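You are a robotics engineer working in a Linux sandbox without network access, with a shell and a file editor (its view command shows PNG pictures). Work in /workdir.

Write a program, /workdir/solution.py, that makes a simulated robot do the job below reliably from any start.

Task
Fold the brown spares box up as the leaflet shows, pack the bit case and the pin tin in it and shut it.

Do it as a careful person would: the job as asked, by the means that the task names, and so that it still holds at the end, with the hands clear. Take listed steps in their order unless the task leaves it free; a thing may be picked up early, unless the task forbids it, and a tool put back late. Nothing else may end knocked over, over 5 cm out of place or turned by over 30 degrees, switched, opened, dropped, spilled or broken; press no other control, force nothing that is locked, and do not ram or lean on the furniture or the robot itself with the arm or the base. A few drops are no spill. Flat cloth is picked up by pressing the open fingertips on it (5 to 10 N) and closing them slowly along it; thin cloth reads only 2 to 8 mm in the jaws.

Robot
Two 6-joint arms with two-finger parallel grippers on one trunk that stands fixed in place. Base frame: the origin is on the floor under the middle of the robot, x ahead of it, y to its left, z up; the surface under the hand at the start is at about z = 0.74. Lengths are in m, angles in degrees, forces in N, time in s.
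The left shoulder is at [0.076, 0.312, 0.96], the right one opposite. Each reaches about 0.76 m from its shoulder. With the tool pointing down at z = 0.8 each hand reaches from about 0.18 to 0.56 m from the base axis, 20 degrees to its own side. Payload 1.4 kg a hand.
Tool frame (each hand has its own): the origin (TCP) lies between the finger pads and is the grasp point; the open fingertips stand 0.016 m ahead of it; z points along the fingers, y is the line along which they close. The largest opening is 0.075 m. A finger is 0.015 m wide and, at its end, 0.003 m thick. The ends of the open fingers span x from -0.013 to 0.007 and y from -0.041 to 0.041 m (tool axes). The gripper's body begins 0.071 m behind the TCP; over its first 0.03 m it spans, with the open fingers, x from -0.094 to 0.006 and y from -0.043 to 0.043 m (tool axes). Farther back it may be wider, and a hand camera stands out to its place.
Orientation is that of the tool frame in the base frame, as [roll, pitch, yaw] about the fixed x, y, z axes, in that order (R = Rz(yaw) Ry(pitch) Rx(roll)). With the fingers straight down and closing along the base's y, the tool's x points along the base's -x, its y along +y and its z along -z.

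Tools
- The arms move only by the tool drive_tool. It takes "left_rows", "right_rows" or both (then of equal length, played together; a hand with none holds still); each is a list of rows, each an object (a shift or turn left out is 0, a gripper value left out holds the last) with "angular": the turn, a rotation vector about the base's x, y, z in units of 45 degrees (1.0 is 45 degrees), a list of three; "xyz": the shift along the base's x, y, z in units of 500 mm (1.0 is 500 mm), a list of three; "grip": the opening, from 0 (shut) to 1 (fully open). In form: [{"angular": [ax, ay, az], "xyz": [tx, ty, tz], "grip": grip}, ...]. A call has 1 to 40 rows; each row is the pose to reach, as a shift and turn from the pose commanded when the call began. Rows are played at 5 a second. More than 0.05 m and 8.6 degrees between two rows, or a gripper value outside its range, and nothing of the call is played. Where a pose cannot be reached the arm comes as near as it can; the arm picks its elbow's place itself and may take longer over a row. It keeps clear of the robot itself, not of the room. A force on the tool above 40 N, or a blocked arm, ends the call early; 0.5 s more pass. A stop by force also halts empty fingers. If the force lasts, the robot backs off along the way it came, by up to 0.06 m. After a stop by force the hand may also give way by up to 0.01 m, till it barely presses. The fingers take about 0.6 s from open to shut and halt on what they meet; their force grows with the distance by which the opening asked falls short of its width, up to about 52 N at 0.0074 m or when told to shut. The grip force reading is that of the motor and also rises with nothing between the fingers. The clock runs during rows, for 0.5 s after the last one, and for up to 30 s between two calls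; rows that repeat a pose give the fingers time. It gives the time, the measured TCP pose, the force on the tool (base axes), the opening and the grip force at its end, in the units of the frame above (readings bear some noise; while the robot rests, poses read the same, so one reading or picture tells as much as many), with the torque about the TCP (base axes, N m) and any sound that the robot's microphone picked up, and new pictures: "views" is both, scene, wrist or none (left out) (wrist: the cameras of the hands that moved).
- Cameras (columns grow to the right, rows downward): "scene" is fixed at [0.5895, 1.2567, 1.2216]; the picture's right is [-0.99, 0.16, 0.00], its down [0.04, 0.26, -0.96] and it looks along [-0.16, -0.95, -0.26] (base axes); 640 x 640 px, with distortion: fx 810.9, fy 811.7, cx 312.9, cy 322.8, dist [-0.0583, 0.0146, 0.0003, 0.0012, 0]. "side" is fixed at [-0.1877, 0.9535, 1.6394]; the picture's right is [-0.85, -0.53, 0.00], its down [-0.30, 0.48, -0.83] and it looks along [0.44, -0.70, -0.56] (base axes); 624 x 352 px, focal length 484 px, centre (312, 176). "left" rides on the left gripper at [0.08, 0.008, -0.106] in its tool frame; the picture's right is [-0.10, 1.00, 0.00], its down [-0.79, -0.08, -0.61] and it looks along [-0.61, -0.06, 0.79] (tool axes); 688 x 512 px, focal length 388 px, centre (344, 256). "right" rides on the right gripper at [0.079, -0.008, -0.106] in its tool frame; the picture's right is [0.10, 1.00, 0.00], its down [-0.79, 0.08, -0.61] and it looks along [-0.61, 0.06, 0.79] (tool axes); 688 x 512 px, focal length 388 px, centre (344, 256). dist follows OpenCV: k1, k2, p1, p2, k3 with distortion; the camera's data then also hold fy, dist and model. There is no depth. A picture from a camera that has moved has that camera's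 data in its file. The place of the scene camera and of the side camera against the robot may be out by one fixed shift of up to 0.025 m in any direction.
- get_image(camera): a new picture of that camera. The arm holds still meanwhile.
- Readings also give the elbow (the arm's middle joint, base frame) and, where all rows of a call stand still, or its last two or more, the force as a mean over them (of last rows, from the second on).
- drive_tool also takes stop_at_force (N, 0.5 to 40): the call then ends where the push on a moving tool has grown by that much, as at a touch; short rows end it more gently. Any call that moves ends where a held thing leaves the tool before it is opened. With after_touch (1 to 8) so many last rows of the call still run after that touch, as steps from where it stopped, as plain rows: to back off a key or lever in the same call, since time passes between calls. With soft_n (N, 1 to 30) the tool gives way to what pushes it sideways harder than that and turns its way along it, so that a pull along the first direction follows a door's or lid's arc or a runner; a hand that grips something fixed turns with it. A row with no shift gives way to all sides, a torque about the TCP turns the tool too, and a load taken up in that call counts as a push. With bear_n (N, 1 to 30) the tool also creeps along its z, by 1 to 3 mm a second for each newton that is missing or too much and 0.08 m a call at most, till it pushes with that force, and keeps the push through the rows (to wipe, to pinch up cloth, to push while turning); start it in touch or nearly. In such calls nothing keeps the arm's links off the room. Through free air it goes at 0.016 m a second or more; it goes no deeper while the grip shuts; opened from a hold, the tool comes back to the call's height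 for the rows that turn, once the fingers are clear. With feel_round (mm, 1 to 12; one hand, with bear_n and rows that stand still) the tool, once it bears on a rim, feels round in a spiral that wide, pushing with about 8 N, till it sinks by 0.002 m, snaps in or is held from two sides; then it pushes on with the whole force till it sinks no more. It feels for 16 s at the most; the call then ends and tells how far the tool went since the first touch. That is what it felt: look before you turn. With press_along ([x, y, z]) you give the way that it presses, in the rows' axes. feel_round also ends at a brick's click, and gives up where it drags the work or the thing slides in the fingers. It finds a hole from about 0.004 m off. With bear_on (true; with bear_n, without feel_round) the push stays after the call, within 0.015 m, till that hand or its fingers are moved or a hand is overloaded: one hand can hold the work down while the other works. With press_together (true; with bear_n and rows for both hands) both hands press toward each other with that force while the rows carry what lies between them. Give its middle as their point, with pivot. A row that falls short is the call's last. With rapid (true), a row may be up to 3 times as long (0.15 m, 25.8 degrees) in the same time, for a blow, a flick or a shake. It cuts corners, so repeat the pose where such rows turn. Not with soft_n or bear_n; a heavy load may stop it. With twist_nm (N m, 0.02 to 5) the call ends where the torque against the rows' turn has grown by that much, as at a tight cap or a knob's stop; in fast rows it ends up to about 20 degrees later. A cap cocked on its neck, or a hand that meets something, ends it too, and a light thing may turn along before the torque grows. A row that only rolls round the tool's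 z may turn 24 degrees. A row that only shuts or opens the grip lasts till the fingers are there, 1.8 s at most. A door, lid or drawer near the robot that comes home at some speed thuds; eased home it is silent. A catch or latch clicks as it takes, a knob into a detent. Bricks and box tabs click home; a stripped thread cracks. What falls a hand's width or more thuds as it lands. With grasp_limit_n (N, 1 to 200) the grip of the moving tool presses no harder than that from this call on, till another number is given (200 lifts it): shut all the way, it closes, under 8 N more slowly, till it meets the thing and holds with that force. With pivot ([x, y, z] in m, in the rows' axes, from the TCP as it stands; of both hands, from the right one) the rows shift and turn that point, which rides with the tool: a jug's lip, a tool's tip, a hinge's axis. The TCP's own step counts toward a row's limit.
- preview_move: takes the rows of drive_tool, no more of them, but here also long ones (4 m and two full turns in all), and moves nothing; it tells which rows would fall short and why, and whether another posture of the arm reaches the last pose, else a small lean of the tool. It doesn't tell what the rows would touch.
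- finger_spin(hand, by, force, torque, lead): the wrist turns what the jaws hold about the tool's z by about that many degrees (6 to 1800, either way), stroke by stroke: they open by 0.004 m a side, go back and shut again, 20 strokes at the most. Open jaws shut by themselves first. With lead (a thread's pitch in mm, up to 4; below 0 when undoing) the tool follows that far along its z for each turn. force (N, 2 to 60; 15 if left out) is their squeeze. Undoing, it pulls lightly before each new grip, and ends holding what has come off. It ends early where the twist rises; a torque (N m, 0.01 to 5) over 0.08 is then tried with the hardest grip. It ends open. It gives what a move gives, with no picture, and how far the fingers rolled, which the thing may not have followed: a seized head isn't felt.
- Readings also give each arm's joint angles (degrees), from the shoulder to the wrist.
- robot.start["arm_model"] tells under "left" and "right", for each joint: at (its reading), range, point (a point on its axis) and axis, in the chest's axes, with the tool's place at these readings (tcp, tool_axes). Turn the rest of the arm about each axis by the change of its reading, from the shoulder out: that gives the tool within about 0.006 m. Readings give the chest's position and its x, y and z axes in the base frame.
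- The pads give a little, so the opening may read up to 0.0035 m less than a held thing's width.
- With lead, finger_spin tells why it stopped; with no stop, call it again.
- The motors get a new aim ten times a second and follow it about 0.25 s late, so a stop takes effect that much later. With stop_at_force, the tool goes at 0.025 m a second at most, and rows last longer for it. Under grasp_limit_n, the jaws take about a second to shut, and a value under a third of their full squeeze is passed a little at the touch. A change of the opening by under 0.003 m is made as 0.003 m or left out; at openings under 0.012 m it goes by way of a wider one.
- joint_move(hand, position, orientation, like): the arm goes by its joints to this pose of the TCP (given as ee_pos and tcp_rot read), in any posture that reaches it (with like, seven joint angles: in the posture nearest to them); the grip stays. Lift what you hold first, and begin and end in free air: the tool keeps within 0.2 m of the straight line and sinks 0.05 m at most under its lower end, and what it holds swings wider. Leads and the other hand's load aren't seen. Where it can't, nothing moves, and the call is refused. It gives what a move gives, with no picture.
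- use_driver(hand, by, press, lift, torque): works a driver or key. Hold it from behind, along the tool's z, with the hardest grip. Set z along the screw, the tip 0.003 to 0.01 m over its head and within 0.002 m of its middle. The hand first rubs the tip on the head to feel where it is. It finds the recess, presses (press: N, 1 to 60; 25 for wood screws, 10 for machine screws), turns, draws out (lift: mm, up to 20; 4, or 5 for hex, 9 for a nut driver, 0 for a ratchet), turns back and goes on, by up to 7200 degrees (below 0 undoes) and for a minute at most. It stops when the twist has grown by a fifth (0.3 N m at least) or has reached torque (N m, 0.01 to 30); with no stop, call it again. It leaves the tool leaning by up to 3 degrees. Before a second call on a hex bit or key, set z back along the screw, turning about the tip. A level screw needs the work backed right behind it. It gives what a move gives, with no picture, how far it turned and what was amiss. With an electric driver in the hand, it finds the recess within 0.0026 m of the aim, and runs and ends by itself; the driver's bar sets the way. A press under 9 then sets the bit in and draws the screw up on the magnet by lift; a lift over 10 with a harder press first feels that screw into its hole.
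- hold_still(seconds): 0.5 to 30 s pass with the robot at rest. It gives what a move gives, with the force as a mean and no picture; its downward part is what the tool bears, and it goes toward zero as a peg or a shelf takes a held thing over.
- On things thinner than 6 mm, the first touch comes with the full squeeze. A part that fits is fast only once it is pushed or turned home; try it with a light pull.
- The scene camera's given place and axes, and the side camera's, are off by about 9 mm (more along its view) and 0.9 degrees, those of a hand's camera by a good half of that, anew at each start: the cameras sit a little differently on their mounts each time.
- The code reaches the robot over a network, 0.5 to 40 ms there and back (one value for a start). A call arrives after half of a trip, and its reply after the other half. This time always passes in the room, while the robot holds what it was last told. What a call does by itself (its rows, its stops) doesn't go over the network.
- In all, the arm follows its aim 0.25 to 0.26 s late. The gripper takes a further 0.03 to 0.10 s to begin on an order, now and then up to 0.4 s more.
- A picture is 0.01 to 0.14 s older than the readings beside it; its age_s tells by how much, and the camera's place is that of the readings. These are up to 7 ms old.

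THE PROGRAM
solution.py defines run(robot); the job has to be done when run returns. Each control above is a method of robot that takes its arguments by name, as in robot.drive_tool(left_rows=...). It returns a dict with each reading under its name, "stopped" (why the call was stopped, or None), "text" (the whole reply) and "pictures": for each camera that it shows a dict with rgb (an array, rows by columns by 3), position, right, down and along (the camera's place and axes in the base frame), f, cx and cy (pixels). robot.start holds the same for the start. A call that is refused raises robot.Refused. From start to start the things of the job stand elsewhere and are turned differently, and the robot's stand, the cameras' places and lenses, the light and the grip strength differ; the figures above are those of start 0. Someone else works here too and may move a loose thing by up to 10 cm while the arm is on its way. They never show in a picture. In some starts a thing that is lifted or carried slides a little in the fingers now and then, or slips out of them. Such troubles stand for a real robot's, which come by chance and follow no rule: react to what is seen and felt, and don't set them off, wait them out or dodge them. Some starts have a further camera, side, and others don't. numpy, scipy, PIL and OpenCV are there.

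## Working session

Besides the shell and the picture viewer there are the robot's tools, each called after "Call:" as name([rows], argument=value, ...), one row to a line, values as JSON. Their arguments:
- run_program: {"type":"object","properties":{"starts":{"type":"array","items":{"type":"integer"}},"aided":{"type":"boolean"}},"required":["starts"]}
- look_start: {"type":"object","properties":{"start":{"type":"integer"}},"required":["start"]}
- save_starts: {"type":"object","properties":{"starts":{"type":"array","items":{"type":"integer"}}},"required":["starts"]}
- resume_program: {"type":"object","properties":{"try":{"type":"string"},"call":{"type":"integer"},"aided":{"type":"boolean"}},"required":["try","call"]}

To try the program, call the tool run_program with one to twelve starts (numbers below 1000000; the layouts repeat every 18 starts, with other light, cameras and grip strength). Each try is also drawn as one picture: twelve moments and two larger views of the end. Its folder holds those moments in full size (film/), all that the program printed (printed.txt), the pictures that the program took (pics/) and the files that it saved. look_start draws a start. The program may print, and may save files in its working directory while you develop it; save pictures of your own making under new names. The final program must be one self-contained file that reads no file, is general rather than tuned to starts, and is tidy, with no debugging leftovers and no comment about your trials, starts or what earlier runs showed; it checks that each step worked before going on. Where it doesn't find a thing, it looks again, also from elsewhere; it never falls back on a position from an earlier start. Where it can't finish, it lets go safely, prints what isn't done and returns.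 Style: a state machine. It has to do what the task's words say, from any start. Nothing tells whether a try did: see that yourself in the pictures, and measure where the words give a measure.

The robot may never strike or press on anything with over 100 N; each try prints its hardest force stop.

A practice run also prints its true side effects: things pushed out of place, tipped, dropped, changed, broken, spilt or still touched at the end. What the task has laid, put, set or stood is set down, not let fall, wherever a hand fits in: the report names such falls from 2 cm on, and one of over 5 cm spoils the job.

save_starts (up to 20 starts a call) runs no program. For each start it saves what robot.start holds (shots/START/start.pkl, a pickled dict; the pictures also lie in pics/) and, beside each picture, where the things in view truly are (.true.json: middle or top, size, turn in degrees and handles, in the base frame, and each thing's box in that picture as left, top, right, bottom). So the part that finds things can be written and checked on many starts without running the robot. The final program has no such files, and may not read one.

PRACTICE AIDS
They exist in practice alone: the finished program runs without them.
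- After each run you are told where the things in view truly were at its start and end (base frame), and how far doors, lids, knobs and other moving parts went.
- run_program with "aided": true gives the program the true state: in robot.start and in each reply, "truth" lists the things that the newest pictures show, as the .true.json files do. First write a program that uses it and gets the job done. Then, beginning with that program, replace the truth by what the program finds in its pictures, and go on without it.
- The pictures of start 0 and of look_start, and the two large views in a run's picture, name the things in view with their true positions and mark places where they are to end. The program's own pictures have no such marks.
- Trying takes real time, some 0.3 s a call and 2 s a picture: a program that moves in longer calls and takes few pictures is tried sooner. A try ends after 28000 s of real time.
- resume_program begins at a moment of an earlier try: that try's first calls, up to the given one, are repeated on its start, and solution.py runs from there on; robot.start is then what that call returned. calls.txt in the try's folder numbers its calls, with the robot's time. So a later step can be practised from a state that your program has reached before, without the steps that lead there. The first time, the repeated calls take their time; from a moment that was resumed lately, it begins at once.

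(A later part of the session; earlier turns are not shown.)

```bash
cd /workdir; cat src/6_fold.py
```

```text
# ---------------------------------------------------------------- folding

def swing(angle):
    """The back's and the lid's angles when the lid has been pushed this far round in all."""
    back = np.interp(angle, (75, 132, 145, 155, 165, 180), (44, 76, 82.5, 86, 88, 89))
    return {"back": back, "lid": angle - back}


class Folder(Bench):
    """The moves that fold the box. Creases spring back, so each is bent too far and held there."""

    def at(self, spot, rot, opening=0.0, push=(0, 0, 0), at=(0, 0, 0)):
        return touch(self.box.pose, spot, rot, opening, push, at)

    def reached(self, side):
        """Where the hand's working point has got to, in the box frame (mm)."""
        return apply(inv(self.box.pose) @ self.rig[side].tool, self.rig[side].way.point) / MM

    def tipping(self, point, axis, degrees):
        """The motion that turns the box about a line of its own frame."""
        return self.box.pose @ about(np.array(point) * MM, axis, degrees) @ inv(self.box.pose)

    def on_base(self, side, v):
        e = SIDES[side]
        return self.at((0, v, CARD), hand(-e * 25, 22, -e * 65))

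    def beside(self, side, v, z, lean=35, push=(0, 0, 0)):
        e = SIDES[side]
        return self.at((0, e * v, z), hand(0, lean, -e * 80), push=push)

    def hold_down(self, side, way, newtons):
        self.travel({side: way.up(77)})
        self.play({side: [way.up(12)]}, 0.2)
        self.play({side: [way, way.pressing(newtons)]}, 0.06)

    def let_go(self, side, opening=35):
        way = self.risen(side)
        self.play({side: [way, way.opened(opening)]}, grasp_limit_n=FULL_GRIP)
        self.lift(side)

    def grip(self, side, thickness, newtons=FULL_GRIP):
        """Shut the jaws on card."""
        self.play({side: [self.rig[side].way.opened(0)]}, hold=0.6, grasp_limit_n=newtons)
        if not thickness - 2.6 < self.rig[side].opening < thickness + 5:
            raise Trouble(f"the {side} hand has missed the card")

    def drag(self, goal):
        """Slide the box to the goal under two fingers that stand on its base."""
        start, avoid = self.box.pose, self.obstacles()
        midway = turn(Z, -yaw_of(blend(start, goal, 0.5)))

        def finger(side, ahead, spread):
            spots = [apply(where, midway @ (ahead, SIDES[side] * spread, CARD) * MM) for where in (start, goal)]
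            for lean in (15, 5, 25, 35, 45):
                rot = turn(X, -SIDES[side] * 5) @ hand(0, lean, self.rig[side].facing(np.mean(spots, 0)) / 2)
                a, b = (touch(pose(p=spot), (0, 0, 0), rot) for spot in spots)
                if self.fits(side, [a.up(60), a, b, b.up(60)]) and self.fits(side, [a.up(60), a.up(14)], avoid):
                    return a, b

        for spread, ahead in product((70, 55), (0, 35, -35)):
            ends = {side: finger(side, ahead, spread) for side in SIDES}
            if all(ends.values()):
                break
        else:
            raise Trouble("the box is out of reach")
        self.approach({side: a.up(60) for side, (a, b) in ends.items()})
        self.haul(ends, 11)
        self.lift(*SIDES, by=45)
        self.box = self.box.at(goal)

    def lift_side(self, side):
        """Pinch a flat side's edge against a finger that stands on the base, and tip it up."""
        e, width = SIDES[side], 135 - SIDE_FOLD

        def pinch(tilt, span, opening, v=66):
            rot = turn(X, e * tilt) @ hand(0, 0.6 * max(0, tilt - 10) - 1)
            return self.at((0, e * v, CARD), rot, opening, (0, 0, -22), (3, -e * span / 2, 0))

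        first = pinch(-4, WIDE, WIDE, 64)
        self.approach({side: first.pressing(0).up(67), OTHER[side]: self.beside(OTHER[side], 170, 130, 15)})
        self.play({side: [first.pressing(0).up(12)]}, 0.15)
        self.play({side: [first.pressing(0).up(1), first]}, 0.05)
        self.play({side: [pinch(tilt, 68, 50) for tilt in (-4, -4, *np.arange(-4, -0.9, 0.5))]}, 0.05, hold=0,
                  grasp_limit_n=15)
        inside, path = self.rig[side].opening - width, []
        for angle in range(4, 60, 4):
            edge = inside + width * cos(angle), width * sin(angle) - CARD / 2
            if bearing(edge) < 24:
                tilt = bearing(edge)
                path.append(pinch(tilt, np.hypot(*edge), 50))
        self.play({side: path}, 0.08, 25, 0.6)
        wide = pinch(tilt, WIDE, WIDE)
        self.play({side: [wide, wide.pressing(0), wide.pressing(0).up(7), pinch(0, WIDE, WIDE).pressing(0).up(57)]},
                  grasp_limit_n=FULL_GRIP)

    def fold_side(self, side):
        e, other = SIDES[side], OTHER[side]

        def arc(angle, newtons=0.0, radius=30.0):
            c, s = cos(angle), sin(angle)
            return self.beside(side, SIDE_FOLD + radius * c + 3 * s, CARD / 2 + radius * s - 3 * c,
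                               push=(0, -e * newtons * s, newtons * c))

        hold = self.on_base(other, e * 5)
        self.approach({side: self.beside(side, 130, 70, 15), other: hold.up(77)})
        self.play({side: [self.beside(side, 152, 25)], other: [hold.up(17)]}, 0.2)
        self.play({side: [self.beside(side, 145, 12), self.beside(side, 138, 2.5)],
                   other: [hold, hold.pressing(18)]}, 0.06)
        self.play({side: [self.beside(side, 131, 3), arc(12, 1, 38)]
                   + [arc(a, min(5, a / 8), max(30, 40 - a / 5)) for a in (*range(20, 136, 8), 138)]}, 0.05, hold=4)
        self.play({side: [arc(a) for a in range(135, 55, -15)] + [self.beside(side, 120, 60)]})
        self.lift(side, other)

    def on_ear(self, side, end, angle, radius):
        """The spot low on an ear's outside where a fingertip pushes it, and the push's direction."""
        name, k = f"{side} {end} ear", 1 if end == "back" else -1
        return self.box.on(name, (k * (EAR_FOLD + radius), SIDES[side] * 107, -6), {name: angle, side + " side": 82})

    def fold_back_ear(self, side):
        """Push the ear round with the inner finger, and squeeze it against the side."""
        e = SIDES[side]

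        def jaws(spot, angle, opening, push=(0, 0, 0)):
            rot = turn(X, -e * np.interp(angle, (40, 85), (31, 0))) @ hand(e * np.interp(angle, (10, 75), (55, 0)), 5, 0)
            return self.at(spot, rot, opening, push, (0, -e * opening / 2, 0))

        def ear(angle, newtons=0.0):
            spot, normal = self.on_ear(side, "back", angle, 36)
            return jaws(spot, angle, np.interp(angle, (45, 80), (0, 117 - e * spot[1])), normal * newtons)

        self.play({side: [ear(-25).up(60), ear(-25)]}, 0.15)
        self.play({side: [ear(a, 2.2 * (a > 0)) for a in range(-25, 76, 10)]}, 0.06, hold=0)
        self.play({side: [ear(a, 2) for a in range(85, 126, 10)]}, 0.06, hold=0)
        self.play({side: [jaws((37, e * 76, 18), 125, 16)]}, 0.02, hold=3)
        self.play({side: [ear(a) for a in range(120, 74, -15)] + [ear(75).up(60)]})

    def fold_front_ear(self, side):
        e = SIDES[side]

        def ear(angle, newtons=0.0):
            lean, toward, radius = (np.interp(angle, (0, 45, 90, 135), values) for values in
                                    ((38, 31, 20, 12), (100, 66, 32, 35), (42, 41, 39, 36)))
            spot, normal = self.on_ear(side, "front", angle, radius)
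            return self.at(spot, hand(-e * (110 + max(0, angle) / 9), lean, -e * toward), push=normal * newtons)

        self.play({side: [self.at((-60, e * 150, 110), hand(-e * 70, 20, -e * 90)), ear(-25).up(60), ear(-25)]}, 0.15)
        self.play({side: [ear(a, 2.6 * (a > 0)) for a in (*range(-25, 136, 12), 138)]}, 0.07, hold=3)
        self.play({side: [ear(a) for a in range(135, 44, -15)] + [ear(45).up(60)]}, 0.12)

    def fold_ears(self, side, ends):
        """Fold the side's ears at these ends in, and push the side upright again."""
        e, other = SIDES[side], OTHER[side]
        hold = self.on_base(other, -e * 50)
        self.approach({side: self.beside(side, 150, 110, 15), other: hold.up(77)})
        self.hold_down(other, hold, 20)
        for end in ends:
            (self.fold_front_ear if end == "front" else self.fold_back_ear)(side)
        outside = [self.beside(side, 130, 90, 25), self.beside(side, 125, 30, 25)]
        self.play({side: outside + [self.beside(side, 92, 30, 25, (0, -2 * e, 0))]}, 0.12, hold=1.6)
        self.play({side: outside[::-1]}, 0.12)
        self.lift(other)

    def on_side(self, side, u, angle, lean):
        """The open jaws astride a standing side."""
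        e = SIDES[side]
        spot, _ = self.box.on(side + " side", (u, e * 107, CARD / 2), {side + " side": angle})
        return self.at(spot, turn(X, -e * (90 - angle)) @ hand(0, lean), 30)

    def scoop(self, spot, angle, lean, push):
        """The left hand's lower finger under the left edge of a panel that has swung so far up
        (> 0: toward the robot), at this spot of the box frame."""
        rot = turn(Y, -angle / 3.5)
        tip = spot + rot @ (10 * sin(0.7 * angle), 0, -8)
        return self.at(np.maximum(tip, (-np.inf, -np.inf, 5.5)), rot @ turn(X, -60) @ hand(0, lean), WIDE, push,
                       (0, WIDE / 2, 0))

    def raise_front(self):
        """Tilt the box by its right side, slip a finger under the front and swing that up."""
        def arc(angle, share=1.0, v=76):
            radius = 54 + 0.2 * max(0, angle - 30)
            force = share * spring(angle) / (radius * MM)
            return self.scoop((-FOLD - radius * cos(angle), v, CARD / 2 + radius * sin(angle)), -angle, -14,
                              (force * sin(angle), -share * angle / 30, force * cos(angle)))

        wall, outside = self.on_side("right", 0, self.box["right side"], 5), arc(0, 0, 114)
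        self.approach({"right": wall.up(60), "left": outside.up(70)})
        self.play({"right": [wall], "left": [outside.up(10)]}, 0.15)
        self.grip("right", CARD)
        wall, pivot = wall.opened(0), self.box.on("right side", (0, -107, CARD / 2))[0]
        tilt = self.tipping((253, 0, 0), Y, 5) @ self.tipping(pivot, X, 18)
        self.play({"right": [wall.moved(tilt)], "left": [outside]}, 0.05, 15)
        self.play({"left": [arc(0, 0)]}, 0.06)
        self.play({"right": [wall.up(5)]}, 0.04, 15)
        self.let_go("right", 30)
        self.hold_down("right", self.at((-12, -25, CARD), hand(45, 34, 80)), 24)
        self.play({"left": [arc(a) for a in (*range(15, 61, 9), 65, 71, 77, 83, 90)]}, 0.06, hold=4)
        self.play({"left": [arc(a, 0) for a in range(81, 53, -9)] + [arc(54, 0, 140), self.beside("left", 170, 110)]})
        self.lift("right")

    def roll_front(self):
        """Push the front upright, roll it over the ears, squeeze it flat and let its tabs into their slots."""
        def jaws(spot, lean, opening, finger, push):
            return self.at(spot, turn(Y, -lean) @ hand(-90, 22), opening, push, (3, finger * opening / 2, 0))

        def curl(front, roll, lean, push, opening=0.0, away=0.0):
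            spot, _ = self.box.on("inner", (INNER_FOLD - 24, 36, -away - 3 * cos(roll)),
                                  {"front": front, "top": roll / 2, "inner": roll / 2})
            return jaws(spot, lean, opening, 1, push)

        def cup(front, away=0.0):
            """The jaws round a front that is rolled already, but not latched."""
            spot, normal = self.box.on("front", (-FOLD - 33, 36, -away), {"front": front})
            way = jaws(spot, np.interp(front, (50, 88), (36, 22)), np.interp(front, (50, 88), (72, 52)), -1,
                       normal * max(0, front - 52) / 10)
            return replace(way, point=way.point * (1, -1, 1))

        def squeeze(z, opening, lean, push):
            return jaws((-64, 36, z), lean, opening, -1, push)

        wall = self.on_side("right", 15, self.box["right side"], 3)
        self.approach({"right": wall.up(70)})
        self.play({"right": [wall]}, 0.15)
        self.grip("right", CARD)
        upright = self.on_side("right", 15, 88, 3)
        self.play({"right": [way.opened(0).pressing(12) for way in (wall, upright)]}, 0.05, 20)
        self.look({"right side": 88, "front": self.box["front"]}, ["left"])

        front = self.box["front"]
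        angles = np.linspace(front, 88, 6)
        if self.box["top"] + self.box["inner"] < 50:
            first = curl(front - 4, 0, 19, (0, 0, 0), away=12)
            moves = ([curl(a, 0, 24, (2.4 * (a - front) / (88 - front), 0, 0)) for a in angles],
                     [curl(88, a, 24, (3.8, 0, 0), 2.5 * a) for a in (5, 10, 15, 20)],
                     [curl(88, a, 23, (4.9 - a / 36, 0, (30 - a) / 8), 50) for a in range(30, 91, 10)])
        else:
            first = cup(front, 10)
            moves = ([cup(a) for a in angles],)
        self.travel({"left": first.moved(pose(p=(-0.01, 0, 0.06)))})
        self.play({"left": [first]}, 0.12)
        for path in moves:
            self.play({"left": path}, 0.05, hold=0.4)
        if self.reached("left")[0] < -42:
            raise Trouble("the front has not rolled over")
        self.play({"left": [squeeze(28, 40, 15, (2, 0, -8)), squeeze(24, 36, 8, (1, 0, -6)),
                            squeeze(20, 33, 3, (0, 0, -4))]}, 0.04)
        self.play({"left": [squeeze(17, 26, 0, (0, 0, -3)), squeeze(15, 22, 0, (0, 0, -2)),
                            squeeze(13, 10, 0, (0, 0, -2)).opened(0)]}, 0.01, hold=1)
        self.let_go("right", 30)
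        self.seat_tabs()

    def press_top(self):
        """Press the right hand's fingertips on the rolled front."""
        top = self.at((-52, -52, 47), hand(15, 30, 85))
        self.play({"right": [top.up(43), top.up(8)]})
        self.play({"right": [top.up(1), top.pressing(18)]}, 0.05, hold=0.6)

    def seat_tabs(self):
        """Squeeze and ease the rolled front under the right hand's push, until its tabs click."""
        squeezing = self.rig["left"].way.pressing(3)
        self.press_top()
        for _ in range(5):
            self.play({"left": [squeezing.opened(14)]}, hold=1)
            if self.latched:
                break
            self.play({"left": [squeezing]}, hold=0.8)
        way = self.risen("left")
        self.play({"left": [way, way.opened(30 if self.latched else 60)]})
        self.lift(*SIDES, by=60)

    def grab_front(self, side="right", lean=35):
        """Take the box by its double front wall. Gives the hand's waypoint."""
        e = SIDES[side]
        way = self.at((-58.3, e * 50, 24), hand(-e * 90, lean), 35)
        self.approach({side: way.up(60)})
        self.play({side: [way]}, 0.12)
        self.grip(side, 3 * CARD, 22)
        return way.opened(0)

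    def slide(self, goal):
        """Slide the box to the goal by its front wall."""
        side = "right" if self.box.pose[1, 3] < 0.16 else "left"
        way = self.grab_front(side).pressing(1)
        self.play({side: [way, way.moved(goal @ inv(self.box.pose))]}, 0.06, 15, 0.4)
        self.box = self.box.at(goal)
        self.let_go(side)

    def raise_back(self):
        """Tilt the box by its front, slip a finger under the lid and swing lid and back up."""
        def arc(angle, share=1.0, v=108):
            lid = min(angle / 4, 15) + max(0, angle - 105)
            force = share * (spring(angle - lid) / 0.105 if angle <= 105 else spring(lid) / 0.062)
            spot, _ = self.box.on("lid", (FOLD + 105, v, CARD / 2), {"back": angle - lid, "lid": lid})
            return self.scoop(spot, angle, 10, (-force * sin(angle), -share * angle / 60, force * cos(angle)))

        front, outside = self.grab_front(), arc(0, 0, 143)
        self.travel({"left": outside.up(70)})
        self.play({"left": [outside.up(10)], "right": [front.moved(self.tipping((-63, 0, 0), Y, -9))]}, 0.15, 30)
        self.play({"left": [outside.up(5), arc(0, 0).up(5)]}, 0.06)
        self.play({"left": [arc(15)], "right": [front.pressing(12)]}, 0.04, 15)
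        self.play({"left": [arc(a) for a in (*range(20, 61, 10), *range(70, 116, 9))]}, 0.08, hold=3)
        self.play({"left": [arc(a, 0) for a in range(105, 55, -10)] + [arc(55, 0, 160), self.beside("left", 180, 140)]})
        self.let_go("right")

    def astride(self, side, panel, spot, slant, angles, push=(0, 0, 0)):
        """The shut jaws on both faces of a panel, come from its far edge at a slant from the hand's side."""
        e, motion = SIDES[side], self.box.local(panel, angles)
        rot = motion[:3, :3] @ turn(Z, e * slant) @ ((0, 0, -1), (e, 0, 0), (0, -e, 0))
        return self.at(apply(motion, np.array(spot) * (1, e, 1) * MM) / MM, rot, 0, push)

    def on_wing(self, side, angles=None, push=(0, 0, 0)):
        return self.astride(side, side + " wing", (LID_FOLD + 70, WING_FOLD + 20, CARD / 2), 38, angles, push)

    def outside(self, side, way, mm):
        return way.moved(pose(p=self.box.pose[:3, 1] * SIDES[side] * mm * MM))

    def crease_lid(self):
        """Tilt the box until the left wing is in reach, and bend the lid against the back by it."""
        back, lid = self.box["back"], self.box["lid"]

        def bent(angle, share=1.0):
            force = share * spring(angle, 2 * WING_FOLD) / (WALL * MM)
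            return self.on_wing("left", {"lid": angle}, (force * sin(back), 0, -force * cos(back)))

        front, tilt = self.grab_front(), self.tipping((-63, 0, 0), Y, -25)
        self.play({"right": [front.moved(tilt).pressing(3)]}, 0.15)
        rot = self.on_wing("left", {"lid": lid + 8}).pose[:3, :3]
        wing = Way(tilt @ pose(rot, self.on_wing("left").pose[:3, 3]), 50)
        self.travel({"left": self.outside("left", wing, 40)})
        self.play({"left": [wing]}, 0.08)
        self.grip("left", CARD)
        self.play({"left": [bent(30)], "right": [replace(front, push=self.box.pose[:3, :3] @ (-2, 0, -12))]}, 0.08, 25)
        self.play({"left": [bent(45), bent(64)]}, 0.08, 25, 3)
        self.play({"left": [bent(52, 0.6), bent(40, 0.2), bent(32, 0)]}, 0.08, 25)
        way = self.risen("left").opened(30)
        self.play({"left": [way, way.back(50)]})
        self.let_go("right")

    def fold_wings(self):
        """Take both wings, tilt the box by them into reach, and twist each in while the other steadies the lid."""
        def wing(side, angle):
            return self.on_wing(side, {side + " wing": angle}).moved(tilt)

        tilt = self.tipping((-63, 0, 0), Y, min(0, self.box["back"] + self.box["lid"] - 92))
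        self.approach({side: self.outside(side, self.on_wing(side).opened(50), 28) for side in SIDES})
        self.play({side: [self.on_wing(side).opened(50)] for side in SIDES}, 0.08)
        for side in SIDES:
            self.grip(side, CARD)
        self.play({side: [self.on_wing(side).moved(tilt)] for side in SIDES}, 0.06)
        for side, rest in (("left", 62), ("right", 84)):
            self.play({side: [wing(side, a) for a in np.linspace(self.box[side + " wing"], 138, 13)]}, hold=4)
            self.play({side: [wing(side, a) for a in np.linspace(138, rest, 6)]})
        self.play({side: [wing(side, 84), wing(side, 84).moved(inv(tilt))] for side in SIDES}, 0.06)
        for side in ("right", "left"):
            way = self.risen(side).opened(25)
            self.play({side: [way, way.back(60)]})
        self.lift(*SIDES, by=30)

    def fold_flap(self):
        """Twist the flap in, giving with the lid so that the hand stays in reach."""
        back, lid = self.box["back"], self.box["lid"]

        def flap(angle):
            give = np.clip(143 - back - lid - 0.8 * angle, 51 - back - lid, 0) / 2
            return self.astride("left", "flap", (FLAP_FOLD + 14, 40, CARD / 2), 28,
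                                {"back": back + give, "lid": lid + give, "flap": angle})

        self.play({"right": [self.grab_front(lean=45).pressing(10)]})
        first = flap(self.box["flap"]).opened(50)
        self.travel({"left": self.outside("left", first, 65)})
        self.play({"left": [first]}, 0.08)
        self.grip("left", CARD)
        self.play({"left": [flap(a) for a in np.linspace(self.box["flap"], 112, 13)]}, hold=4)
        last = flap(62).opened(30)
        self.play({"left": [flap(a) for a in np.linspace(112, 62, 6)] + [last, last.back(50)]})
        self.lift("left", by=50)
        self.let_go("right")

    def fork(self, side, angle, out, share=1.0, away=0.0):
        """One finger behind the lid, which has swung so far, and the other `out` mm outside its wing."""
        e = SIDES[side]
        depth = np.interp(angle, (75, 118), (-2, 16))
        drop = min(33, (depth + np.interp(angle, (118, 130), (0, 2))) / -cos(max(angle, 91))) if angle > 118 else 33
        spot, normal = self.box.on("lid", (LID_FOLD + 66, e * (WING_FOLD + out), depth - away), swing(angle))
        push = share * (normal * 0.012 * max(0, angle - 75) - Y * e * 2 * np.clip(1 - out / 3, 0, 1))
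        opening = np.hypot(30, drop)
        return self.at(spot, turn(X, -e * bearing((30, drop))) @ hand(0, 5), opening, push,
                       (np.interp(angle, (75, 125), (6, 3)), e * opening / 2, 0))

    def on_lid(self, side, angle, newtons):
        """The inner finger on the lid's outside."""
        e = SIDES[side]
        spot, normal = self.box.on("lid", (LID_FOLD + 75, e * 56, 0), swing(angle))
        return self.at(spot, turn(X, -e * 30) @ hand(0, 5), 60, normal * newtons, (6, -e * 30, 0))

    def ridge(self, angle, flap, share=0.0, away=0.0, wide=None, newtons=0.0):
        """The right hand's jaws across the ridge between lid and flap, bending the flap that far in;
        or, with `wide` (opening, lean), only the finger on the lid."""
        angles = {**swing(angle), "flap": flap}
        lid, lid_normal = self.box.on("lid", (FLAP_FOLD - 22, -5, -away - (0 if wide else 3)), angles)
        tip, flap_normal = self.box.on("flap", (FLAP_FOLD + 21, -5, -away), angles)
        lever = (tip - self.box.on("lid", (LID_FOLD, 0, 0), angles)[0]) * MM
        fu, fz = share * np.linalg.solve([flap_normal[::2], (-lever[2], lever[0])],
                                         (0.195 * max(0, flap - 60), spring(angles["lid"], 2 * WING_FOLD)))
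        opening, lean = wide or (np.linalg.norm(lid - tip), bearing((lid - tip)[::2]))
        return self.at(lid, turn(Y, -lean) @ hand(90, 30), opening, (fu, 0, fz) + newtons * lid_normal,
                       (3, -opening / 2, 0))

    def backstop(self, away=0.0, newtons=0.0):
        return self.at((68 + away, -5, 33), hand(-75, 32, -125), push=(-newtons, 0, 0))

    def shut(self):
        """Swing the lid down with its wings squeezed in, bend the flap in behind the front and press it home."""
        self.travel({"right": self.at((-52, -52, 110), hand(15, 30, 85))})
        self.press_top()
        self.lift("right", by=50)
        rest = self.box["back"] + self.box["lid"]
        first = {side: self.fork(side, rest, 12, 0, 15) for side in SIDES}
        self.approach({side: self.outside(side, way, 25) for side, way in first.items()})
        self.play({side: [way] for side, way in first.items()}, 0.15)
        angles = [a for a in (80, 90, 100, 110, 118, 124, 130, 136, 144, 152) if a > rest]
        self.play({side: [self.fork(side, a, np.interp(a, (100, 120), (11, 0))) for a in angles] for side in SIDES},
                  0.05, hold=0.4)

        self.play({side: [self.on_lid(side, 151, 0.7)] for side in SIDES}, 0.04)
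        self.play({"left": [self.on_lid("left", 151, 1.5)], "right": [self.on_lid("right", 149, 0).up(40)]}, 0.08)
        self.look(swing(151), ["right"])
        above = self.ridge(149, 62, away=12)
        self.play({"right": [above.up(10), above]}, 0.12)
        self.play({"right": [self.ridge(149, 62)]}, 0.04)
        self.play({"left": [self.on_lid("left", 149, 0).up(30), self.backstop(12).up(60), self.backstop(12)]}, 0.12)
        self.play({"left": [self.backstop()]}, 0.04)

        tuck = ([self.ridge(149, flap, 0.45) for flap in (70, 80, 88, 95, 100, 104)]
                + [self.ridge(angle, 104, 0.45) for angle in (152, 157, 160, 163, 165, 167)])
        self.play({"right": tuck, "left": [self.backstop(0, max(0, way.push @ self.box.pose[:3, 0] - 1))
                                           for way in tuck]}, 0.03, 15)
        home = [self.ridge(167, 104, wide=wide, newtons=2) for wide in ((42, 18), (55, 5))]
        home += [self.ridge(angle, 90, wide=(55, 5), newtons=n) for angle, n in ((174, 3), (179, 3), (179, 4.5))]
        self.play({"right": home, "left": [self.backstop(0, 1)]}, 0.03, 15, 2)
        self.play({"left": [self.backstop(8)]})
        self.lift(*SIDES)
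```

```bash
cd /workdir; cat src/7_pack.py src/8_job.py; cat dev/go.sh dev/mk.sh dev/t2.py dev/w.py dev/cfg.py
```

```text
# ---------------------------------------------------------------- packing

SLOTS = {"bit case": -35, "pin tin": 37}                  # v of each item's place in the box
HOMES = {"left": (0.35, 0.34), "right": (0.35, -0.11)}    # where each hand has things best in reach
PACKING_LEANS = (15, 7, 22, 29)                           # those that keep the hand off lid and front
HOVER, LOW, HIGH = 70, 14, 53                             # heights of looking, carrying and passing the walls, mm


def raised(where, mm):
    return pose(p=Z * mm * MM) @ where


def holding(where, lean):
    """The open jaws across an item."""
    return touch(where, (0, 0, 3.5 + 7 * sin(lean)), hand(0, lean), WIDE - 3)


class Packer(Bench):
    """The moves that fetch the items, park them and put them in the box. A plan is
    the hand to use, its waypoints from hovering over the item on, and the skill to use them."""

    def packed(self, name):
        if name not in self.items:
            return False
        u, v, _ = apply(inv(self.box.pose), item_solid(name, self.items[name])).T / MM
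        v = v * np.sign(SLOTS[name])
        return self.latched and -54 < u.min() and u.max() < 58 and -8 < v.min() and v.max() < 81

    def in_the_way(self, name, zone):
        return name in self.items and (footprint([item_solid(name, self.items[name])]) & zone).any()

    def hands_for(self, name):
        return sorted(SIDES, key=lambda side: np.linalg.norm(self.items[name][:2, 3] - self.rig[side].points[0, :2]))

    def clear(self, name, poses, height):
        """Whether the item can pass through these poses at this height (mm)."""
        solids = self.box.solids() + [item_solid(other, self.items[other]) for other in self.items if other != name]
        blocked = footprint([solid for solid in solids if solid[:, 2].max() > TABLE + (height - 4) * MM])
        blocked = (distance_to(blocked) < 0.008) | (self.room < 0.008)
        blocked &= distance_to(footprint([item_solid(name, poses[0])])) > 0.008
        swept = [item_solid(name, blend(a, b, s)) for a, b in zip(poses, poses[1:]) for s in np.linspace(0, 1, 12)]
        return not (footprint(swept) & blocked).any()

    def grips(self, side, where, leans, avoid):
        """An item's poses, either way round, and the leans in which this hand can take it."""
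        for lean, flip in product(leans, (0, 180)):
            way = holding(where @ pose(turn(Z, flip)), lean)
            if self.fits(side, [way, way.up(HOVER)], avoid):
                yield where @ pose(turn(Z, flip)), lean

    def plan_packing(self, name):
        avoid = self.obstacles(name)
        for side in self.hands_for(name):
            slot, over, beside = (self.box.pose @ pose(p=np.array(spot) * MM) for spot in
                                  ((0, SLOTS[name], CARD), (-8, SLOTS[name], HIGH), (10, SIDES[side] * 155, 0)))
            for where, lean in self.grips(side, self.items[name], PACKING_LEANS, avoid):
                if np.abs(apply(inv(self.box.pose), where[:3, 3])[:2]).max() < SIDE_FOLD * MM:
                    route = [raised(where, HIGH)]
                else:
                    height = LOW if self.clear(name, [where, beside], LOW) else HIGH
                    route = [raised(where, height), raised(beside, height), raised(beside, HIGH)]
                ways = [holding(stop, lean) for stop in (*route, over, raised(slot, 32), slot)]
                narrow = [way.opened(ITEMS[name][1]) for way in ways]
                if self.fits(side, narrow[:-2], avoid) and self.fits(side, narrow[-3:]):
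                    return side, [holding(where, lean).up(HOVER), holding(where, lean), *ways], self.carry
        return self.plan_parking(name, footprint([]))

    def plan_parking(self, name, zone):
        """Take the item as near to a hand's home as can be, outside the zone: carried, or else towed."""
        avoid, start = self.obstacles(name), self.items[name]
        others = [item_solid(other, self.items[other]) for other in self.items if other != name]
        space = np.min([distance_to(footprint(self.box.solids() + others)), distance_to(zone) + 0.02, self.room], 0)
        for side in self.hands_for(name):
            spots = np.array(list(product(np.arange(0.23, 0.58, 0.02), np.arange(-0.45, 0.55, 0.02))))
            spots = spots[(look_up(space, spots) > 0.065) & (SIDES[side] * (spots[:, 1] - self.box.pose[1, 3]) > 0)]
            spots = sorted(spots, key=lambda spot: np.linalg.norm(spot - HOMES[side]))
            for where, lean in self.grips(side, start, (15, 5, 27, 38), avoid):
                for spot, turned in product(spots[:25], (0, 40, -40, 80, -80)):
                    end = on_table(*spot, self.rig[side].facing(spot) + turned)
                    ways = [holding(where, lean).up(HOVER)] + [holding(stop, lean) for stop in
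                                                               (where, raised(where, LOW), raised(end, LOW), end)]
                    if (self.fits(side, [holding(end, 15).up(HOVER), holding(end, 15)], avoid)
                            and self.clear(name, [where, end], LOW) and self.fits(side, ways[2:], avoid)):
                        return side, ways, self.carry
            ends = (on_table(*spot, yaw_of(start)) for spot in spots if np.linalg.norm(spot - start[:2, 3]) > 0.03)
            ends = islice((end for end in ends if self.clear(name, [start, end], 0)), 25)
            for end in sorted(ends, key=lambda end: not any(self.grips(side, end, PACKING_LEANS[:2], avoid))):
                facing = self.rig[side].facing(start[:3, 3])
                for lean, turned, aside in product((20, 32, 42), (0, 60, -60), (0, 35, -35)):
                    rot = hand(facing + turned, lean, facing + aside)
                    a, b = (touch(pose(p=stop[:3, 3]), (0, 0, ITEMS[name][2] + 2), rot) for stop in (start, end))
                    ways = [a.up(HOVER).opened(WIDE), a, b, b.up(HOVER).opened(WIDE)]
                    if self.fits(side, [a]) and self.fits(side, ways, avoid):
                        return side, ways, self.tow
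        raise Trouble(f"no way to take the {name}")

    def sight(self, name, side):
        """Note the item from where the hand is, or forget it if it isn't there."""
        if self.note_item(name, [self.rig.view(side)]) > 16:
            self.items.pop(name)
            raise Trouble(f"the {name} is not where it was")

    def move(self, name, plan):
        """Hover over the item until a picture from there bears the plan out, and follow that."""
        side, ways, _ = plan()
        for _ in range(4):
            hover = ways[0]
            self.park(OTHER[side])
            self.travel({side: hover})
            self.sight(name, side)
            side, ways, skill = plan()
            distance, angle = gap(hover.pose, ways[0].pose)
            if distance < 0.012 and angle < 12:
                skill(name, side, ways)
                return self.sight(name, side)
        raise Trouble(f"no steady view of the {name}")

    def carry(self, name, side, ways):
        width, arm = ITEMS[name][1], self.rig[side]
        self.play({side: ways[:2]}, 0.12)
        self.play({side: [ways[1].opened(width - 16)]}, hold=0.8, grasp_limit_n=30)
        held = arm.opening
        try:
            for way in ways[2:]:
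                if abs(arm.opening - width) > 6:
                    raise Trouble(f"the {name} is not in the jaws")
                self.play({side: [way.opened(width - 16)]}, 0.1 if way is ways[-1] else 0.14, carrying=True)
        except Trouble:
            self.items.pop(name)
            if arm.opening > width - 6:
                self.set_down(side)
            raise
        loose = ways[-1].opened(held + 10)
        self.play({side: [loose, loose, loose.up(25), loose.up(HOVER).opened(held + 20)]}, grasp_limit_n=FULL_GRIP)

    def set_down(self, side):
        """Lower what the hand holds until it rests on something."""
        self.rig.relax()
        way = self.rig[side].way
        way = way.opened(way.opening - 16).up(min(0, (TABLE + 0.021 - way.pose[2, 3]) / MM))
        self.play({side: [way]}, 0.03, carrying=True, stop_at_force=8)

    def tow(self, name, side, ways):
        _, a, b, away = ways
        self.haul({side: (a, b)}, 8)
        self.play({side: [away]}, 0.12)

    def find(self, name):
        """Look for an item: over the whole table, then from close by at each part of it."""
        if self.note_item(name, self.survey()) < 30:
            return
        for side, spot in product(SIDES, product((0.3, 0.58), (0.12, 0.36))):
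            target = np.array(spot) * (1, SIDES[side])
            way = viewpoint(target, self.rig[side].facing(target), 0.5 * target[0] - 0.05, 0.36)
            if self.fits(side, [way], self.obstacles()):
                self.park(OTHER[side])
                self.travel({side: way})
                if self.note_item(name, [self.rig.view(side)]) < 30:
                    return


# ---------------------------------------------------------------- the state machine

TRAY_PLACE = on_table(0.382, 0.075)        # where the box stands while its tray is folded, ...
LID_PLACE = on_table(0.335, 0.085, 7)   # ... and from then on
WORK_ROOM = np.array([(0.2, 0.3), (0.5, 0.35), (0.56, 0.27), (0.48, -0.07), (0.39, -0.115), (0.26, -0.085)])   # for the hands


@dataclass
class State:
    """A step of the job: whether it is done, how to do it, and the angles it is to leave."""
    name: str
    done: bool
    action: Callable
    angles: dict = field(default_factory=dict)
    tries: int = 4


def stages(where, goal):
    """The poses by way of which the box goes to the goal: a long turn is made there, in parts."""
    turned = wrap(yaw_of(goal) - yaw_of(where))
    if abs(turned) < 50:
        return [goal]
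    parts = int(abs(turned) / 55) + 1
    return [on_table(*goal[:2, 3], yaw_of(where) + turned * i / parts)
            for i in range(int(gap(where, goal)[0] < 0.025), parts + 1)]


class Job(Folder, Packer):

    def swept(self, poses):
        """The table map's cells that the box needs to pass through these poses."""
        return distance_to(footprint([solid for a, b in zip(poses, poses[1:]) for s in np.linspace(0, 1, 12)
                                      for solid in self.box.at(blend(a, b, s)).solids()])) < 0.012

    def placing(self, folding):
        """The states that bring the box to its place and keep the items out of its and the hands' way."""
        goal = LID_PLACE if self.latched else TRAY_PLACE
        distance, angle = gap(self.box.pose, goal)
        placed = distance < (0.014 if folding else 0.03) and angle < (4 if folding else 9)
        poses = [self.box.pose] + ([self.box.pose] if placed else stages(self.box.pose, goal))
        room = footprint([WORK_ROOM] if folding else [])
        for name in ITEMS:
            yield State(f"move the {name} out of the way",
                        self.packed(name) or not self.in_the_way(name, self.swept(poses[:2]) | room & placed),
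                        partial(self.move, name, partial(self.plan_parking, name, self.swept(poses) | room)), tries=8)
        yield State("put the box in place", placed, partial(self.slide if self.latched else self.drag, poses[1]),
                    tries=14)

    def states(self):
        """All states in the leaflet's order."""
        yield State("find the blank", self.calibrated, self.calibrate, tries=3)
        if not self.calibrated:
            return
        box, lid = self.box, {name: self.box[name] for name in ("back", "lid")}
        shut = box["back"] + box["lid"] > 170
        if not shut:
            for name in ITEMS:
                yield State(f"find the {name}", name in self.items, partial(self.find, name), tries=8)
            yield from self.placing(box["flap"] < 45)
        if not self.latched:
            for side in SIDES:
                name = side + " side"
                yield State(f"lift the {name}", box[name] > 9, partial(self.lift_side, side), {name: 18}, 7)
                yield State(f"fold the {name} up", box[name] > 55, partial(self.fold_side, side), {name: 77})
            for side in SIDES:
                ends = [end for end in ("back", "front") if box[f"{side} {end} ear"] < 65]
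                yield State(f"fold the {side} ears in", not ends and box[side + " side"] > 69,
                            partial(self.fold_ears, side, ends),
                            {side + " side": 78, side + " front ear": 88, side + " back ear": 88})
            yield State("fold the front up", box["front"] > 30, self.raise_front, {"front": 45})
        yield State("roll the front over until its tabs click", self.latched, self.roll_front,
                    {"front": 88, "top": 85, "inner": 95, "left side": 88, "right side": 88})
        yield State("fold the back up", box["back"] > 32, self.raise_back, {"back": 44, "lid": 1})
        yield State("crease the lid", box["lid"] > 20, self.crease_lid, {**lid, "lid": 31})
        yield State("fold the wings in", min(box["left wing"], box["right wing"]) > 60, self.fold_wings,
                    {**lid, "left wing": 78, "right wing": 78})
        yield State("fold the flap in", box["flap"] > 45, self.fold_flap, {**lid, "flap": 61})
        for name in ITEMS:
            yield State(f"pack the {name}", shut or self.packed(name),
                        partial(self.move, name, partial(self.plan_packing, name)), tries=8)
        yield State("shut the lid", shut, self.shut, {**swing(180), "flap": 87})

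    def back_off(self):
        """Stop pushing, let go and draw both hands away."""
        self.rig.relax()
        ways = {side: self.rig[side].way.opened(min(WIDE, self.rig[side].opening + 14)) for side in SIDES}
        self.play({side: [way, way.back(30), way.back(30).up(40)] for side, way in ways.items()
                   if way.pose[2, 3] < TABLE + 0.22} or {"left": [ways["left"]]}, 0.08, grasp_limit_n=FULL_GRIP)

    def attempt(self, action, *arguments):
        """Run an action. Gives whether it went through; if not, the hands are left free."""
        try:
            action(*arguments)
            return True
        except Trouble as trouble:
            print("  trouble:", trouble)
        for _ in range(2):
            with suppress(Trouble):
                self.back_off()
                break
        return False

    def run(self):
        tries = Counter()
        while state := next((state for state in self.states() if not state.done), None):
            tries[state.name] += 1
            if tries[state.name] > state.tries:
                break
            print(state.name)
            self.attempt(state.action)
            if self.calibrated and not any(self.attempt(self.look, state.angles) for _ in range(2)):
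                break
        self.attempt(self.park, *SIDES)
        undone = [state.name for state in self.states() if not state.done]
        print("Not done: " + "; ".join(undone) if undone else "The box is folded, packed and shut.")


def run(robot):
    Job(robot).run()
# usage: go.sh STOP MAXT [run state-call]
cd /workdir; R=None; [ -n "$3" ] && R="'$(ls -d /workdir/runs/$3*|tail -1)/state$4.pkl'"
echo "VERBOSE=${V:-True}; STOP='$1'; MAXT=$2; RESUME=$R" > dev/cfg.py; sh dev/mk.sh dev/w.py dev/cfg.py dev/t2.py $X
cd /workdir; cat src/[1-9]_*.py "$@" > solution.py
_print=print; LOG=open('log.txt','w',buffering=1)
def print(*a,**k): _print(*a,file=LOG,**k)
class Stop(Exception): pass
_refine=refine
def refine(*a,**k):
    r=_refine(*a,**k)
    if 'free' not in k: print('   refine',r[1],round(r[2],2))
    return r
_ls=least_squares
def least_squares(*a,**k):
    r=_ls(*a,**k); n=len(r.fun)-27; print('cal rms',r.fun[:n].std().round(2),n//6,np.degrees(r.x[9:15]),np.degrees(r.x[21:])); return r
def run(robot):
    spy=Spy(robot)
    if RESUME: spy.start=pickle.load(open('/workdir/shots/1/start.pkl','rb'))
    job=Job(spy); spy_on(job,spy); t0=time.time()
    if RESUME: load(job,spy,RESUME)
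    def states():
        if job.calibrated and spy.off is None and 'B' in spy.truth: spy.off=job.box.pose@inv(spy.pose()); print('off',(job.box.pose-inv(spy.off)@job.box.pose)[:2,3]*1000,round(yaw_of(spy.off),1))
        if job.calibrated: save(job,spy)
        for st in Job.states(job):
            if not st.done and spy.__dict__.get('shown')!=spy.n:
                spy.shown=spy.n
                print(f'== #{spy.n} t={spy.t:.0f} real={time.time()-t0:.0f}',*[f'{short(n)} {w[:2,3]*1000}'+(f' err{(inv(spy.pose(n))@w)[:2,3]*1000} {(yaw_of(inv(spy.pose(n))@w)+90)%180-90:.0f}' if n in spy.truth else '') for n,w in job.items.items()])
                if STOP and re.search(STOP,st.name): raise Stop()
                again=spy.__dict__.get('prev')==st.name and not st.name.startswith(('put','move','pack')); spy.prev=st.name
                spy.troubles=spy.__dict__.get('troubles',0)+again
                if spy.troubles>=MAXT: raise Stop()
            yield st
    job.states=states
    def attempt(action,*a):
        ok=Job.attempt(job,action,*a); spy.troubles=getattr(spy,'troubles',0)+(not ok) if 'troubles' in spy.__dict__ else int(not ok)
        if spy.troubles>=MAXT: raise Stop()
        return ok
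    job.attempt=attempt
    try: job.run()
    except Stop: pass
    _print('calls',spy.n,'real',round(time.time()-t0),'troubles',spy.__dict__.get('troubles'),open('log.txt').read().split('\n')[-2][:200])

# ======== dev wrapper
import pickle, os, time
np.set_printoptions(linewidth=200,suppress=True,precision=1)
class Spy:
    NAMES={'front':'front wall','top':'wall top','inner':'inner wall','back':'back wall','flap':'lid flap','left wing':'left lid wing','right wing':'right lid wing'}
    def __init__(s,robot): s.r=robot; s.n=0; s.truth={}; s.start=robot.start; s.Refused=robot.Refused; s.t=0; s.off=None; s.seen={}; s.tr(robot.start)
    def tr(s,o):
        s.t=o.get('t',s.t)
        for t in o.get('truth') or []: s.truth[t['name'].replace('brown spares box','B')]=t
    def __getattr__(s,k):
        f=getattr(s.r,k)
        def g(**a):
            o=f(**a); s.n+=1; s.tr(o); s.last=o
            if k=='drive_tool':
                extra=[l for l in o['text'].split('\n') if not l.startswith(('t:','left_','right_','chest','head p','left joints allow','right joints allow','stops so far','stopped in'))]
                if extra or o['stopped']: print(f'  #{s.n} >>',o['stopped'],extra)
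            return o
        return g
    def ang(s,n): return s.truth.get('B '+s.NAMES.get(n,n),{}).get('now',0)
    def pose(s,n='B'):
        b=s.truth[n]; T=on_table(*b['centre'][:2],b['yaw']+90*(n=='B'))
        return T if s.off is None else s.off@T
    def changes(s):
        o=' '.join(''.join(w[0] for w in k[2:].split())+'=%.0f'%t['now'] for k,t in sorted(s.truth.items()) if 'now' in t and abs(t['now']-s.seen.get(k,0))>=1.5)
        s.seen.update({k:t['now'] for k,t in s.truth.items() if 'now' in t and abs(t['now']-s.seen.get(k,0))>=1.5}); return o
    def boxerr(s,B):
        if 'B' not in s.truth: return ''
        d=inv(B)@s.pose(); return 'box[%.0f %.0f %.0f]'%(*(d[:2,3]*1000),yaw_of(d))+(' t%s'%s.truth['B']['tilt'] if s.truth['B']['tilt'] else '')
def short(n): return ''.join(w[0] for w in n.split()) if ' ' in n else n
def spy_on(job,spy):
    rig=job.rig; play0=Rig.play; keep=[]
    def play(paths,*a,**k):
        try: return play0(rig,paths,*a,**k)
        finally:
            if job.box is not None and job.calibrated:
                o=[]
                for h in paths:
                    A=rig[h]; T=inv(job.box.pose)@A.tool
                    if T[2,3]<.17 and (VERBOSE or A.way.push.any()): o.append(f"{h[0]} {apply(T,A.way.point)*1000} F{np.round(job.box.pose[:3,:3].T@spy.last[h+'_force']).astype(int)} w{A.opening:.1f}/{spy.last[h+'_gripper_force']:.0f}")
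                c=spy.changes()
                if o or c: print(f'  #{spy.n}',*o,c,spy.boxerr(job.box.pose))
    job.play=rig.play=play
    def view(side):
        v=Rig.view(rig,side); p=spy.last['pictures'][side]
        pickle.dump(dict(pic={k:p[k] for k in('rgb','f','cx','cy')},eye=v.eye,q=v.q,side=side,truth=spy.truth,off=spy.off,box=job.box and (job.box.pose,job.box.angles)),open(f'view{spy.n:03d}.pkl','wb')); return v
    rig.view=view
    def look(expected=None,*a,**k):
        spy.looks=spy.__dict__.get("looks",0)+1
        r=type(job).look(job,expected,*a,**k); b=job.box
        print(f'  #{spy.n} t={spy.t:.0f} saw {b.pose[:2,3]*1000} {yaw_of(b.pose):.1f}',spy.boxerr(b.pose),' '.join(f'{short(n)}={b[n]:.0f}/{spy.ang(n):.0f}' for n in expected or ()),spy.changes()); return r
    job.look=look
def save(job,spy):
    d={k:v for k,v in job.__dict__.items() if k not in('rig','play','look','box','states','attempt')}
    arms={h:{**a.__dict__,'way':a.way.__dict__} for h,a in job.rig.arms.items()}
    pickle.dump(dict(d=d,arms=arms,box=job.box and job.box.__dict__,clicks=job.rig.clicks,spy={k:getattr(spy,k) for k in('n','truth','off','seen')}),open(f'state{spy.n}.pkl','wb'))
def load(job,spy,f):
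    S=pickle.load(open(f,'rb')); job.__dict__.update(S['d']); job.rig.clicks=S.get('clicks',0); job.box=Box(**S['box']); spy.__dict__.update(S['spy'])
    for h,a in S['arms'].items(): job.rig[h].__dict__.update(a); job.rig[h].way=Way(**a['way'])
VERBOSE=False; STOP='pack the'; MAXT=1; RESUME='/workdir/runs/064_start12/state126.pkl'
```

```bash
cd /workdir; cat /tmp/r.py; cat dev/dry2.py; cat $(ls -d runs/075*|tail -1)/log.txt | cut -c1-200 | tail -30
```

```text
import sys; sys.argv=['x','q']
src=open('/workdir/dev/dry2.py').read().replace("    def travel(ways):\n","    def travel(ways):\n        global JJ; JJ=J\n        if st.get('name','').startswith('shut'):\n            for h,w in ways.items(): print(h,[(np.round(x.pose[:3,3],3)*1000,round(J.rig[h].ik(x.pose)[1])) for x in J.route(h,w)], J.leeway(w.hull()), J.obstacles().query(w.hull())[0].min())\n").replace("st.clear();","st.clear(); st['name']=state.name;")
exec(src); dry(12,False)
# kinematic dry run of the whole machine on a saved start
import sys,glob,json,pickle,time
exec(''.join(open(f).read() for f in sorted(glob.glob('/workdir/src/[1-9]_*.py'))))
np.set_printoptions(linewidth=200,suppress=True,precision=1)
def truth(s):
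    T={}
    for f in glob.glob(f'/workdir/shots/{s}/pics/*.true.json'):
        for t in json.load(open(f))['things']: T[t['name']]=t
    return T
class R: pass
def dry(s,verbose=True,shift=None):
    r=R(); r.start=pickle.load(open(f'/workdir/shots/{s}/start.pkl','rb')); J=Job(r); T=truth(s)
    b=T['brown spares box']; J.box=Box(on_table(*b['centre'][:2],b['yaw']+90)); J.calibrated=True
    for n in ITEMS: J.items[n]=on_table(*T[n]['centre'][:2],T[n]['yaw']) if n in T else on_table(.45,.4)
    e=T.get('box leaflet',dict(centre=(.6,-.55),yaw=-90)); E=on_table(*e['centre'][:2],e['yaw']+90)
    x,y=MAP_FROM[:,None,None]+np.indices(MAP_SHAPE)*CELL
    J.room=distance_to(footprint([apply(E,np.array(list(product((-.1,.3),(-.21,.21),(0,)))))])|(x>max(.65,max(w[0,3] for w in J.items.values())+.06)))
    easel=cKDTree(apply(E,np.array([(-.1+.58*z+d,y,z) for z in np.arange(0,.27,.01) for y in np.arange(-.21,.211,.01) for d in (0,.03,.06)])))
    for h in SIDES: J.rig[h].way=parked(h); J.rig[h].aim=J.rig[h].ik(parked(h).pose)[0]
    st={}; zone=[]; clock=[0]
    def low(k,v):
        if v<st.get(k,(9e9,))[0]: st[k]=(v,st['n'])
    def play(paths,speed=.1,spin=35,hold=.2,**k):
        st['n']=st.get('n',0)+1; rows=J.rig.rows(paths,speed,spin); n=len(next(iter(rows.values()))); clock[0]+=n/5+hold+.5
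        for i in range(n):
            for h in paths:
                A=J.rig[h]; w=rows[h][i]; q,m=A.ik(w.pose,A.aim); A.way=w; A.aim=q if m>-60 else A.aim; low(h[0]+'m',m)
            if i%2 and i<n-1: continue
            P={h:J.rig[h].way.hull() for h in SIDES}
            low('gap',cKDTree(P['left']).query(P['right'])[0].min()*1e3)
            for h in paths:
                p=P[h]; low('easel',easel.query(p)[0].min()*1e3); lo=p[p[:,2]<PLATFORM[1]]
                if len(lo): low('deck',(lo[:,0].min()-PLATFORM[0])*1e3)
                low('z',(p[:124,2].min()-TABLE)*1e3); low('wall',(0.65-p[:,0].max())*1e3)
                if st.get('fold'): zone.append(apply(inv(J.box.pose),p[p[:,2]<TABLE+.026]))
                if st.get('travel'): low('air',st['travel'].query(p)[0].min()*1e3)
        J.rig.clicks+=any(w.opening==14 and w.push[2]==-3 for p in paths.values() for w in p)
    J.play=J.rig.play=play
    def travel(ways):
        rt={h:J.route(h,w) for h,w in ways.items()}; st['vias']=st.get('vias',0)+sum(len(x)-2 for x in rt.values())
        play({h:x[:1] for h,x in rt.items()},.2,hold=-.5); st['n']-=1; st['travel']=J.obstacles(); play({h:x[1:] for h,x in rt.items()},.2); st['travel']=None
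    J.travel=J.approach=travel
    def look(exp=None,sides=SIDES):
        J.box=J.box.bent(exp or {}); travel({h:next(J.lookouts(h)) for h in sides})
    J.reached=lambda h:np.zeros(3); J.look=look; J.sight=lambda *a:0
    J.grip=lambda h,*a:play({h:[J.rig[h].way.opened(0)]},hold=.6)
    def carry(name,h,ways):
        play({h:ways[:2]+[w.opened(45) for w in ways[2:]]+[ways[-1].up(70)]}); J.items[name]=ways[-1].pose@inv(ways[1].pose)@J.items[name]; J.items[name][2,3]=TABLE; st['did']='carry %s %s %.0f'%(h,J.items[name][:2,3]*1000,yaw_of(J.items[name]))
    def tow(name,h,ways):
        play({h:ways}); J.items[name]=ways[2].pose@inv(ways[1].pose)@J.items[name]; st['did']='tow %s %s'%(h,J.items[name][:2,3]*1000)
    J.carry,J.tow=carry,tow
    for h in SIDES: J.rig[h].opening=69
    tries=Counter()
    while state:=next((x for x in J.states() if not x.done),None):
        tries[state.name]+=1; st.clear(); t0=time.time(); st['fold']=not state.name.startswith(('move','pack','put','shut'))
        if tries[state.name]>4: print('STUCK',state.name); break
        try: state.action(); look(state.angles)
        except Trouble as t: print(s,state.name,'TROUBLE',t); break
        if shift is not None and state.name.startswith('put'): J.box=J.box.at(J.box.pose@shift)
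        bad=min(st.get('lm',(99,))[0],st.get('rm',(99,))[0])<1 or st['gap'][0]<15 or st['easel'][0]<15 or st.get('deck',(9,))[0]<0 or st.get('air',(9,))[0]<6
        if verbose or bad or 'did' in st: print(s,'!!'*int(bad),state.name[:24],st.get('did',''),' '.join('%s=%.0f#%d'%(k,*v) for k,v in sorted(st.items()) if isinstance(v,tuple) and v[0]<{'lm':12,'rm':12}.get(k,30)),'vias',st['vias'],'t%.0f cpu%.1f'%(clock[0],time.time()-t0))
    return np.vstack(zone+[np.zeros((1,3))])*1e3
if __name__=='__main__':
    for s in sys.argv[2:]:
        z=dry(int(s),sys.argv[1]=='v')
        if sys.argv[1]=='v': print(cv2.approxPolyDP(cv2.convexHull(z[:,:2].astype('f4')),6,True)[:,0].round().tolist())
  #236 r [-71.7 -50.9  22.8] F[0 1 3] w9.0/36  box[-10 0 0] t23
  #239 l=7 box[-10 0 0] t23
  #240 l [109.2 107.5 104.8] F[-2 -1  4] w2.0/54 r [-64.5 -52.6  20.9] F[ 0  1 11] w9.0/35 bw=56 l=15 box[-4 0 -1]
  #241 l [ 73.2 107.6  98.1] F[-1  0  4] w2.0/54 l=68 box[-4 0 -1]
  #242 l=36 box[-4 0 -1]
  #243 bw=39 box[-4 0 -1]
  #244 l=34 box[-5 1 -1]
   refine 324 0.95
  #248 t=490 saw [328.3  80.2] 6.4 box[-1 1 -0] back=38/40 lid=35/34 
== #248 t=490 real=507 bc [ 457.7 -151.6] err[ 1.3 -3.6] -1 pt [345.6 370.2] err[-1.4  1.6] -0
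fold the wings in
  #254 bw=42 llw=-0 l=32 box[-5 3 1] t17
  #256 bw=44 llw=135 l=30 lf=-14 rlw=2 box[-7 -2 2] t17
  #257 llw=61 lf=-1 box[-5 -0 1] t17
  #259 llw=65 lf=-16 rlw=135 box[-6 7 -2] t16
  #260 lf=-5 rlw=81 box[-6 8 -2] t16
  #261 bw=40 llw=86 l=34 box[-3 6 -1] t1
  #262 rlw=78 box[-2 4 -1] t1
  #263 llw=78 box[-2 4 -1]
   refine 302 0.99
  #267 t=542 saw [325.9  84.5] 5.6 box[0 -0 -0] back=40/40 lid=35/34 lw=77/78 rw=79/78 
== #267 t=542 real=607 bc [ 455.8 -153.1] err[ 2.4 -1.5] -2 pt [345.6 370.2] err[-1.4  1.6] -0
fold the flap in
  #272 r [-59.8 -53.5  22.1] F[ 0  0 10] w8.6/36  box[-2 0 1]
  #275 lf=1 box[-2 0 1]
  #277 bw=24 l=30 lf=111 box[-2 0 1]
  #278 bw=40 l=33 lf=63 box[-2 0 1]
  #280 wt=76 box[-2 0 1]
   refine 341 0.99
  #284 t=577 saw [325.7  84.9] 5.6 box[-2 -0 1] back=37/40 lid=37/33 flap=61/63 
```

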